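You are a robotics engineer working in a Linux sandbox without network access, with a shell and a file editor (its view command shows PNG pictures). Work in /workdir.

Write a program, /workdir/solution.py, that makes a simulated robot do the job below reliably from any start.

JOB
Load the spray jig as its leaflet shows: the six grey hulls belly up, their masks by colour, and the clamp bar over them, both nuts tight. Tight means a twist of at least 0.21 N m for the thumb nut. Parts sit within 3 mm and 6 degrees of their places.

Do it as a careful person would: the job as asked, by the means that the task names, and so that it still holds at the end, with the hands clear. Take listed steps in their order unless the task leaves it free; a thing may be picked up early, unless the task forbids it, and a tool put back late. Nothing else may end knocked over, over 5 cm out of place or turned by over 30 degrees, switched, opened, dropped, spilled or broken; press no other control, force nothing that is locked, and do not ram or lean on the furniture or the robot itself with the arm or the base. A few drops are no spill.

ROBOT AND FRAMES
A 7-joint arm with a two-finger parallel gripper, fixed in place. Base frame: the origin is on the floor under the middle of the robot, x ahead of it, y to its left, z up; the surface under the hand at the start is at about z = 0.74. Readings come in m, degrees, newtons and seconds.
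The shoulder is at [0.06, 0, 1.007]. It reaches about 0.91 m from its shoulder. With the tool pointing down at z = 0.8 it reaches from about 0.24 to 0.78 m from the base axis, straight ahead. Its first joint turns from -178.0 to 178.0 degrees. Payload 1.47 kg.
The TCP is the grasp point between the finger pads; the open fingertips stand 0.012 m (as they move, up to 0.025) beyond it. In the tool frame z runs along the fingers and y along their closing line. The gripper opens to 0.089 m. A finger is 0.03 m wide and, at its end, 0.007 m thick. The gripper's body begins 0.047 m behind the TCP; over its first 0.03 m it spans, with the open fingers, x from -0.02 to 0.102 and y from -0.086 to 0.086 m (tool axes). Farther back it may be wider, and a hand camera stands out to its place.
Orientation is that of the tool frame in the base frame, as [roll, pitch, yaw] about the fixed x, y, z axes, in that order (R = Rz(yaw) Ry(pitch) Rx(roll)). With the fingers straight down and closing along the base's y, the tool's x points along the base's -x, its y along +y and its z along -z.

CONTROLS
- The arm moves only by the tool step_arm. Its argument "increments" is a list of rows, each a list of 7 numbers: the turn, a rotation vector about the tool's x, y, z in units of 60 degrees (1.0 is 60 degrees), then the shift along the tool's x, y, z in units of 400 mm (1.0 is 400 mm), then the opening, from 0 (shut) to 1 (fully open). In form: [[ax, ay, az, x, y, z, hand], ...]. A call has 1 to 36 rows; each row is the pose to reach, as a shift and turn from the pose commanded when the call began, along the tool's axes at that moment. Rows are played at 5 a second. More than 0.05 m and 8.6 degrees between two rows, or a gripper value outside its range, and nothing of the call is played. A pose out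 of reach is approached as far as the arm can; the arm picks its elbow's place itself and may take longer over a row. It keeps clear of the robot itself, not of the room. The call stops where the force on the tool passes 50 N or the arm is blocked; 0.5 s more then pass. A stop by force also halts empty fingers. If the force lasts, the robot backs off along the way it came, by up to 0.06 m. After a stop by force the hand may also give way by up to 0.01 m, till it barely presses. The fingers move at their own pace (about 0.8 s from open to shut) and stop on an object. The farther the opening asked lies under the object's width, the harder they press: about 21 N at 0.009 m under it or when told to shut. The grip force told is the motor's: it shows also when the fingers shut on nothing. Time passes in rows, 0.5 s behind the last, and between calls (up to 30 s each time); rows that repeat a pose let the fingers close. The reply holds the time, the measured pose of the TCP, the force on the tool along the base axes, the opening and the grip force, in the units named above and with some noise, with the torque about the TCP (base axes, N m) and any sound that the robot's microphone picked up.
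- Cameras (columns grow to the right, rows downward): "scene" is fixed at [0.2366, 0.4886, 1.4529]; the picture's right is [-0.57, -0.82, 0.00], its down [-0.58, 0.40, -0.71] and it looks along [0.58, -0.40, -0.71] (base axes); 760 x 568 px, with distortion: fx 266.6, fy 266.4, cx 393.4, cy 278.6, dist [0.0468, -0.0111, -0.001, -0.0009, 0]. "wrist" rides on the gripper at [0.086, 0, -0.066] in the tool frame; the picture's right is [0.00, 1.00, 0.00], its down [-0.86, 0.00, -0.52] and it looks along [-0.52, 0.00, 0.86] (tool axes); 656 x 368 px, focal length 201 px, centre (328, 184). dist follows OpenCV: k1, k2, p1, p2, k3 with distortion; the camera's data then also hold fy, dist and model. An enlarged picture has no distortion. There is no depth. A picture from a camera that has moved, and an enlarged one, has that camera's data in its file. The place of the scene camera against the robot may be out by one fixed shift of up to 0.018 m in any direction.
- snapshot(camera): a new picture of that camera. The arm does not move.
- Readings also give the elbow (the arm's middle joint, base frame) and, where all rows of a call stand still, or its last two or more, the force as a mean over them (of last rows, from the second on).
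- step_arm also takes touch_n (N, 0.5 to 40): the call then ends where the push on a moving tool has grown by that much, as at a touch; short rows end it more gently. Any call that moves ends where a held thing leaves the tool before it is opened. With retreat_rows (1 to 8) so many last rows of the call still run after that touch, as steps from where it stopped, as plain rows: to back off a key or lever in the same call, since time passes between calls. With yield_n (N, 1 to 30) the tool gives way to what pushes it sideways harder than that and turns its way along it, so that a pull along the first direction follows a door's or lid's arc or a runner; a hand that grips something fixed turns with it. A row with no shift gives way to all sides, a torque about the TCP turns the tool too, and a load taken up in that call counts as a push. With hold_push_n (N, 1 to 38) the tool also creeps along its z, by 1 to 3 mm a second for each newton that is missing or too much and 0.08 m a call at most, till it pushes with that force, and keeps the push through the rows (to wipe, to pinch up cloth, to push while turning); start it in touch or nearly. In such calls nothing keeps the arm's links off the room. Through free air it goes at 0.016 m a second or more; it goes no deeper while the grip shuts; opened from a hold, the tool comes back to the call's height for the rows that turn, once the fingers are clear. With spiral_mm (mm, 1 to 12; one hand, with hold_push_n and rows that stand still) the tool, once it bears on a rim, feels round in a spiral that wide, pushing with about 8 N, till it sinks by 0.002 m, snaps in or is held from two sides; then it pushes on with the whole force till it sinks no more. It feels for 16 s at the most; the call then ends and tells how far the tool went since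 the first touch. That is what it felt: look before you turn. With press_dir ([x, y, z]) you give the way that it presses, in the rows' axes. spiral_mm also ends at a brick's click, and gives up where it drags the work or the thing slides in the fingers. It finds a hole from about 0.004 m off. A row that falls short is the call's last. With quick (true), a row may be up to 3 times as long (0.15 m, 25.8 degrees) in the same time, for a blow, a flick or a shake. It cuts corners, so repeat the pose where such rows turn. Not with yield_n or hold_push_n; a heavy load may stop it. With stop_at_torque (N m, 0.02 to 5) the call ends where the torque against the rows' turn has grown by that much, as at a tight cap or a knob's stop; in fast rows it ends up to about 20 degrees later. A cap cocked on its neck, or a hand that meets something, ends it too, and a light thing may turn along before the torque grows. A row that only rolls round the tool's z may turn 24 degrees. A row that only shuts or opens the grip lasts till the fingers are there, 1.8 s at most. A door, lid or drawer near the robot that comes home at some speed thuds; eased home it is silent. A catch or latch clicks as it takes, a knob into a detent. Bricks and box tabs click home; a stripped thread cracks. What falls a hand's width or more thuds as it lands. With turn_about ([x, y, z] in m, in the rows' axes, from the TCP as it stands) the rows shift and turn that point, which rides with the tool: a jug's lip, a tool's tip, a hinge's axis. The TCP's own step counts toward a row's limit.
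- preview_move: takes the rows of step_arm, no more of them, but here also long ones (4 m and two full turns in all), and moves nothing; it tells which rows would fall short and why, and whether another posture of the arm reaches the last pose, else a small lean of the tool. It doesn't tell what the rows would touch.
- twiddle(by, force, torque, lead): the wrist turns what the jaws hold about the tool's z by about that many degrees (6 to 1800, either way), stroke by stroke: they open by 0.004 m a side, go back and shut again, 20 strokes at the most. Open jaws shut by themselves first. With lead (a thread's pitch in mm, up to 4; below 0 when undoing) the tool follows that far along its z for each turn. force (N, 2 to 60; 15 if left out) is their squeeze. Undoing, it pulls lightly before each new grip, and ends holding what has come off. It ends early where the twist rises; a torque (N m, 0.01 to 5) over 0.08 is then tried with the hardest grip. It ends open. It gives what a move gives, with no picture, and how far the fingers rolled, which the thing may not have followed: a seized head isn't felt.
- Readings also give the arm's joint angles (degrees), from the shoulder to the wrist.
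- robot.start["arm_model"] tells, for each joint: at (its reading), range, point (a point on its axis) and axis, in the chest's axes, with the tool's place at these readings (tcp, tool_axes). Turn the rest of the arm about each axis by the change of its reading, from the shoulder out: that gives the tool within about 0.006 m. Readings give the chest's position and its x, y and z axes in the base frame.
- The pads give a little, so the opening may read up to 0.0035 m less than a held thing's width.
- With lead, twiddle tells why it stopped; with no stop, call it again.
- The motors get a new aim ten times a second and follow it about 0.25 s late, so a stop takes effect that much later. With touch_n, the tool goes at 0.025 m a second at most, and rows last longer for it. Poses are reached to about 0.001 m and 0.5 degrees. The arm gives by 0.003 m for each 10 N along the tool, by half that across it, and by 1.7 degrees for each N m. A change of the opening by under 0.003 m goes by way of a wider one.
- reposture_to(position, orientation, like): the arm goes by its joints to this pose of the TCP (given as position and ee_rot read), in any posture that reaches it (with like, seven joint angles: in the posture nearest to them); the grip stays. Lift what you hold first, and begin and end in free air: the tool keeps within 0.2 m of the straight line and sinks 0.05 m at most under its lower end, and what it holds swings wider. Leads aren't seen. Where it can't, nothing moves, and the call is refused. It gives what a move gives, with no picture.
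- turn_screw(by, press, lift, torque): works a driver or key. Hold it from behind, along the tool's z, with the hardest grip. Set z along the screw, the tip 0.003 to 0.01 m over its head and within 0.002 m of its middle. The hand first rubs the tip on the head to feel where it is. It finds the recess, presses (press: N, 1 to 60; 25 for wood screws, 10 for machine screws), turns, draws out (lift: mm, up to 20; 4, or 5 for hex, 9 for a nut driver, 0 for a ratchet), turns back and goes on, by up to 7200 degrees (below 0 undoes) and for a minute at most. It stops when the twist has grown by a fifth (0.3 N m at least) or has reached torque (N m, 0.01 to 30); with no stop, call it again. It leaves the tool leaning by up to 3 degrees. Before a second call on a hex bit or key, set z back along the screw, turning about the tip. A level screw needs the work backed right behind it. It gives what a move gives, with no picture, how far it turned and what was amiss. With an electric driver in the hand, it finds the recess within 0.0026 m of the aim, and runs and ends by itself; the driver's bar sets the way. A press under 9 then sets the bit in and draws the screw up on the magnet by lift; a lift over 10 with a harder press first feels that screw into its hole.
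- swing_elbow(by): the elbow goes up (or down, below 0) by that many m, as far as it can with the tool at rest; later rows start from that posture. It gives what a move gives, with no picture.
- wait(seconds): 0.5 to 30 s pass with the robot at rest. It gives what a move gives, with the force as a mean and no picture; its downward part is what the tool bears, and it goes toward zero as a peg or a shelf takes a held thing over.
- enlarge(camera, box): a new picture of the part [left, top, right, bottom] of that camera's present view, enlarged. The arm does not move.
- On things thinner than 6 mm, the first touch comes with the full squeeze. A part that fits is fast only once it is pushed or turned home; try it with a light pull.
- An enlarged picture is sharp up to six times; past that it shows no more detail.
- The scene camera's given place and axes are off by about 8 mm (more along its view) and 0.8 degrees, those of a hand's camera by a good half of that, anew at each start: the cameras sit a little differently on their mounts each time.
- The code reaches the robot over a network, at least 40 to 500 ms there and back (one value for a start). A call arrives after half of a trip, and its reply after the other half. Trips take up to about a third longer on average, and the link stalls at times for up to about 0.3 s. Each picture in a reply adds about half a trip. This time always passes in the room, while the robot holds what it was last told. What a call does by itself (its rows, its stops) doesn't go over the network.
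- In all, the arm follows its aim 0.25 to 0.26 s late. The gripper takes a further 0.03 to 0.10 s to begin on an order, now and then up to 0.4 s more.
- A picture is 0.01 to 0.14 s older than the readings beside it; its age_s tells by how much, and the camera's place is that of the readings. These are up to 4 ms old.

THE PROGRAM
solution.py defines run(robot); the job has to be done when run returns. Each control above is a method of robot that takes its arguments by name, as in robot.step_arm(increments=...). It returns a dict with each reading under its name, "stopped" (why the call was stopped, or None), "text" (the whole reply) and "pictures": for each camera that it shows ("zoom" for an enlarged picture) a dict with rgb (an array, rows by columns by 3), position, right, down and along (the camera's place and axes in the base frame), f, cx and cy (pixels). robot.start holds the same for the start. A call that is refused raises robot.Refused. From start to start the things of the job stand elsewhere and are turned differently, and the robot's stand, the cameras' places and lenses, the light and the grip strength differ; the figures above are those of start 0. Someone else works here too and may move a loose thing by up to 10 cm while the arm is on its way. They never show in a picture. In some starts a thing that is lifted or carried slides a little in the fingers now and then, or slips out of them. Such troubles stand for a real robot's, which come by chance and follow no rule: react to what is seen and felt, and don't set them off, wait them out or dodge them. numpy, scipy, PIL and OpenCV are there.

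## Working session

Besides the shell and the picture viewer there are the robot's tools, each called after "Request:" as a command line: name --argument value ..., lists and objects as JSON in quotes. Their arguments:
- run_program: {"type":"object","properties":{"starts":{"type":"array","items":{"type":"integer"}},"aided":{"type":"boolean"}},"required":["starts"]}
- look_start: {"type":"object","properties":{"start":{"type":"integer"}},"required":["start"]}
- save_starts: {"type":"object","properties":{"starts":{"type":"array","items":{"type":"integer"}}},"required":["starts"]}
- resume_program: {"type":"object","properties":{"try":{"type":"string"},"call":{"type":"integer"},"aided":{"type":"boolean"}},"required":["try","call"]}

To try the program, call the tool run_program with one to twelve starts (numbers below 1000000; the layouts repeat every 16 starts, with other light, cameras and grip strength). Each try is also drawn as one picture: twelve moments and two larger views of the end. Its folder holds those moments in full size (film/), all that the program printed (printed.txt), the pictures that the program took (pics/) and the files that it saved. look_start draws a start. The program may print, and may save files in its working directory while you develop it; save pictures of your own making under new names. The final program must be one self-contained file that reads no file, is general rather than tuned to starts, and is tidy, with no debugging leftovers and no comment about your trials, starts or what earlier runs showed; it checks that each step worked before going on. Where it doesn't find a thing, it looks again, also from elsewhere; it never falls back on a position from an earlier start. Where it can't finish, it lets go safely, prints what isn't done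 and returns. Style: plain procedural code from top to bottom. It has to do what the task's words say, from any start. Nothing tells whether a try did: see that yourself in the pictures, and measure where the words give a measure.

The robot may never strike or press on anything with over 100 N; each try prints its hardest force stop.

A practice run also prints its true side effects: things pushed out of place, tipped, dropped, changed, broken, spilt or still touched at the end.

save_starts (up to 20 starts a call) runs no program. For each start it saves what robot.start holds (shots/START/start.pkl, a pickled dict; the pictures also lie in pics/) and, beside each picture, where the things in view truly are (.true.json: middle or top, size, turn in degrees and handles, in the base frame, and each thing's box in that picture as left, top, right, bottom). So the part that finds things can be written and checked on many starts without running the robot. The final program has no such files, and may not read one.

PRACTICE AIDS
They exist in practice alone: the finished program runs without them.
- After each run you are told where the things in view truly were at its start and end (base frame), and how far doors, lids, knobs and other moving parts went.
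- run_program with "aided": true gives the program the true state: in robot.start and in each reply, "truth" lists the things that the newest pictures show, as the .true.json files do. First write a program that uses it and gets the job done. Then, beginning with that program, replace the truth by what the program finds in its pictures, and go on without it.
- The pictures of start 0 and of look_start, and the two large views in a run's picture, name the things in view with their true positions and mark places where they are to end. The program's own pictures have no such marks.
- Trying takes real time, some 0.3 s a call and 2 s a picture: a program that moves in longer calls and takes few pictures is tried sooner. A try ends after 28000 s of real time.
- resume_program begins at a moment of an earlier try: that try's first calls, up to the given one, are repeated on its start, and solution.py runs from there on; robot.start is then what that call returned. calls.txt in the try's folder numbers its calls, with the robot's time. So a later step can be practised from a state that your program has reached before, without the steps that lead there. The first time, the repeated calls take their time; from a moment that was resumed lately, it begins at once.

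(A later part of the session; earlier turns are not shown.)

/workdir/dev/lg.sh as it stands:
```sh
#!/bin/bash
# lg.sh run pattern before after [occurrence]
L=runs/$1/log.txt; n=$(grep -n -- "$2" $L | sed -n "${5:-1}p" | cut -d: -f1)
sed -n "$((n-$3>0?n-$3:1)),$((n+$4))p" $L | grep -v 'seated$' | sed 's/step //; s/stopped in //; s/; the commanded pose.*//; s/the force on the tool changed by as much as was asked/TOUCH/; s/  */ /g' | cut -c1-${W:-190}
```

Request:
run_program --starts '[100,101,103,106]'

```text
start 100: the program ran to its end; ended at 582 s after 275 calls; force stops 0; side effects: none; picture: runs/013_start100/film.png
truly, at the start (base frame, m): spray jig middle [0.433, 0.377, 0.775], turned -45.0 degrees; primed hull middle [0.07, 0.529, 0.749], turned -62.0 degrees; primed hull middle [0.139, 0.573, 0.749], turned -46.0 degrees; primed hull middle [0.191, 0.608, 0.749], turned -44.0 degrees; primed hull middle [0.232, 0.658, 0.749], turned -40.0 degrees; primed hull middle [0.259, 0.737, 0.749], turned -46.0 degrees; primed hull middle [0.317, 0.787, 0.749], turned -64.0 degrees; spray mask middle [0.668, 0.131, 0.754], turned -47.0 degrees; spray mask middle [0.531, 0.047, 0.754], turned -49.0 degrees; spray mask middle [0.612, 0.085, 0.754], turned -42.0 degrees; spray mask middle [0.791, 0.221, 0.754], turned -35.0 degrees; spray mask middle [0.826, 0.292, 0.754], turned -45.0 degrees; spray mask middle [0.722, 0.17, 0.754], turned -47.0 degrees; clamp bar middle [0.356, 0.299, 0.758], turned -45.0 degrees; spacer sleeve middle [0.284, 0.592, 0.758], turned 35.0 degrees; thick washer middle [0.3, 0.279, 0.755], turned 135.0 degrees
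truly, at the end (base frame, m): spray jig middle [0.433, 0.377, 0.775], turned -45.0 degrees; primed hull middle [0.07, 0.529, 0.749], turned -62.0 degrees; primed hull middle [0.139, 0.573, 0.749], turned -46.0 degrees; primed hull middle [0.191, 0.608, 0.749], turned -44.0 degrees; primed hull middle [0.232, 0.658, 0.749], turned -40.0 degrees; primed hull middle [0.259, 0.737, 0.749], turned -46.0 degrees; primed hull middle [0.317, 0.787, 0.749], turned -64.0 degrees; spray mask middle [0.668, 0.131, 0.754], turned -47.0 degrees; spray mask middle [0.531, 0.047, 0.754], turned -49.0 degrees; spray mask middle [0.612, 0.085, 0.754], turned -42.0 degrees; spray mask middle [0.791, 0.221, 0.754], turned -35.0 degrees; spray mask middle [0.826, 0.292, 0.754], turned -45.0 degrees; spray mask middle [0.722, 0.17, 0.754], turned -47.0 degrees; clamp bar middle [0.434, 0.377, 0.793], turned -45.0 degrees; spacer sleeve middle [0.284, 0.527, 0.77], turned 36.0 degrees; spacer sleeve middle [0.583, 0.227, 0.77], turned -108.0 degrees
The jig is loaded and both nuts are tight.

start 101: the program ran to its end; ended at 704 s after 309 calls; force stops 0; side effects: none; picture: runs/013_start101/film.png
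truly, at the start (base frame, m): spray jig middle [0.363, 0.377, 0.775], turned -45.0 degrees; primed hull middle [0.002, 0.505, 0.749], turned -42.0 degrees; primed hull middle [0.026, 0.568, 0.749], turned -45.0 degrees; primed hull middle [0.098, 0.581, 0.749], turned -44.0 degrees; primed hull middle [0.179, 0.635, 0.749], turned -21.0 degrees; primed hull middle [0.22, 0.71, 0.749], turned -48.0 degrees; primed hull middle [0.282, 0.75, 0.749], turned -44.0 degrees; spray mask middle [0.598, 0.131, 0.754], turned -47.0 degrees; spray mask middle [0.452, 0.048, 0.754], turned -43.0 degrees; spray mask middle [0.582, 0.011, 0.754], turned -46.0 degrees; spray mask middle [0.687, 0.237, 0.754], turned -41.0 degrees; spray mask middle [0.75, 0.295, 0.754], turned -39.0 degrees; spray mask middle [0.647, 0.18, 0.754], turned -45.0 degrees; clamp bar middle [0.265, 0.309, 0.758], turned -46.0 degrees; spacer sleeve middle [0.059, 0.666, 0.758], turned -43.0 degrees; thick washer middle [0.209, 0.289, 0.755], turned 134.0 degrees
truly, at the end (base frame, m): spray jig middle [0.362, 0.376, 0.775], turned -45.0 degrees; primed hull middle [0.002, 0.505, 0.749], turned -42.0 degrees; primed hull middle [0.026, 0.568, 0.749], turned -45.0 degrees; primed hull middle [0.098, 0.581, 0.749], turned -44.0 degrees; primed hull middle [0.179, 0.635, 0.749], turned -21.0 degrees; primed hull middle [0.22, 0.71, 0.749], turned -48.0 degrees; primed hull middle [0.282, 0.75, 0.749], turned -44.0 degrees; spray mask middle [0.598, 0.131, 0.754], turned -47.0 degrees; spray mask middle [0.452, 0.048, 0.754], turned -43.0 degrees; spray mask middle [0.582, 0.011, 0.754], turned -46.0 degrees; spray mask middle [0.687, 0.237, 0.754], turned -41.0 degrees; spray mask middle [0.75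, 0.295, 0.754], turned -39.0 degrees; spray mask middle [0.647, 0.18, 0.754], turned -45.0 degrees; clamp bar middle [0.363, 0.376, 0.793], turned -45.0 degrees; thumb nut middle [0.212, 0.526, 0.807], turned 11.0 degrees; thumb nut middle [0.512, 0.227, 0.807], turned 119.0 degrees
The jig is loaded and both nuts are tight.

start 103: the program ran to its end; ended at 782 s after 329 calls; force stops 0; side effects: none; picture: runs/013_start103/film.png
truly, at the start (base frame, m): spray jig middle [0.469, 0.342, 0.775], turned -45.0 degrees; primed hull middle [0.151, 0.413, 0.749], turned 160.0 degrees; primed hull middle [0.158, 0.527, 0.749], turned 145.0 degrees; primed hull middle [0.251, 0.545, 0.749], turned -52.0 degrees; primed hull middle [0.292, 0.611, 0.749], turned -38.0 degrees; primed hull middle [0.301, 0.695, 0.749], turned -44.0 degrees; primed hull middle [0.383, 0.734, 0.749], turned -77.0 degrees; spray mask middle [0.73, 0.064, 0.754], turned 134.0 degrees; spray mask middle [0.597, -0.026, 0.754], turned -43.0 degrees; spray mask middle [0.645, 0.038, 0.754], turned -47.0 degrees; spray mask middle [0.798, 0.197, 0.754], turned -40.0 degrees; spray mask middle [0.86, 0.25, 0.754], turned -37.0 degrees; spray mask middle [0.742, 0.148, 0.754], turned -47.0 degrees; clamp bar middle [0.391, 0.264, 0.758], turned -45.0 degrees; spacer sleeve middle [0.212, 0.444, 0.758], turned -153.0 degrees; thick washer middle [0.335, 0.243, 0.755], turned 135.0 degrees
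truly, at the end (base frame, m): spray jig middle [0.469, 0.342, 0.775], turned -45.0 degrees; primed hull middle [0.151, 0.413, 0.749], turned 160.0 degrees; primed hull middle [0.158, 0.527, 0.749], turned 145.0 degrees; primed hull middle [0.251, 0.545, 0.749], turned -52.0 degrees; primed hull middle [0.292, 0.611, 0.749], turned -38.0 degrees; primed hull middle [0.301, 0.695, 0.749], turned -44.0 degrees; primed hull middle [0.383, 0.734, 0.749], turned -77.0 degrees; spray mask middle [0.73, 0.064, 0.754], turned 134.0 degrees; spray mask middle [0.597, -0.026, 0.754], turned -43.0 degrees; spray mask middle [0.645, 0.038, 0.754], turned -47.0 degrees; spray mask middle [0.798, 0.197, 0.754], turned -40.0 degrees; spray mask middle [0.86, 0.25, 0.754], turned -37.0 degrees; spray mask middle [0.742, 0.148, 0.754], turned -47.0 degrees; clamp bar middle [0.47, 0.342, 0.793], turned -45.0 degrees; spacer sleeve middle [0.319, 0.492, 0.77], turned -153.0 degrees; thick washer middle [0.319, 0.492, 0.799], turned 135.0 degrees
Setback: no nut can be reached.
Setback: no nut can be reached.
Setback: no nut can be reached.
Setback: no nut can be reached.
Setback: no nut can be reached.
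Setback: no nut can be reached.
Setback: no nut can be reached.
Setback: no nut can be reached.
Setback: no nut can be reached.
Not done, because the nut step could not be finished. Not in place: 6 x hull, 6 x mask, 1 x nut.

start 106: the program ran to its end; ended at 693 s after 272 calls; force stops 0; side effects: none; picture: runs/013_start106/film.png
truly, at the start (base frame, m): spray jig middle [0.363, 0.377, 0.775], turned -45.0 degrees; primed hull middle [0.027, 0.451, 0.749], turned 124.0 degrees; primed hull middle [0.033, 0.566, 0.749], turned -30.0 degrees; primed hull middle [0.133, 0.584, 0.749], turned -28.0 degrees; primed hull middle [0.194, 0.64, 0.749], turned -47.0 degrees; primed hull middle [0.219, 0.707, 0.749], turned -46.0 degrees; primed hull middle [0.296, 0.745, 0.749], turned -32.0 degrees; spray mask middle [0.598, 0.131, 0.754], turned -47.0 degrees; spray mask middle [0.477, 0.02, 0.754], turned -46.0 degrees; spray mask middle [0.525, 0.082, 0.754], turned -47.0 degrees; spray mask middle [0.69, 0.239, 0.754], turned -48.0 degrees; spray mask middle [0.739, 0.299, 0.754], turned -46.0 degrees; spray mask middle [0.655, 0.179, 0.754], turned -47.0 degrees; clamp bar middle [0.278, 0.315, 0.758], turned -46.0 degrees; spacer sleeve middle [0.068, 0.484, 0.758], turned -58.0 degrees; thick washer middle [0.222, 0.295, 0.755], turned 134.0 degrees
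truly, at the end (base frame, m): spray jig middle [0.363, 0.376, 0.775], turned -45.0 degrees; primed hull middle [0.027, 0.451, 0.749], turned 124.0 degrees; primed hull middle [0.033, 0.566, 0.749], turned -30.0 degrees; primed hull middle [0.133, 0.584, 0.749], turned -28.0 degrees; primed hull middle [0.194, 0.64, 0.749], turned -47.0 degrees; primed hull middle [0.219, 0.707, 0.749], turned -46.0 degrees; primed hull middle [0.296, 0.745, 0.749], turned -32.0 degrees; spray mask middle [0.598, 0.131, 0.754], turned -47.0 degrees; spray mask middle [0.477, 0.02, 0.754], turned -46.0 degrees; spray mask middle [0.525, 0.082, 0.754], turned -47.0 degrees; spray mask middle [0.69, 0.239, 0.754], turned -48.0 degrees; spray mask middle [0.739, 0.299, 0.754], turned -46.0 degrees; spray mask middle [0.655, 0.179, 0.754], turned -47.0 degrees; clamp bar middle [0.363, 0.376, 0.793], turned -45.0 degrees; thumb nut middle [0.513, 0.226, 0.807], turned 121.0 degrees; thumb nut middle [0.213, 0.527, 0.807], turned 119.0 degrees
The jig is loaded and both nuts are tight.
```

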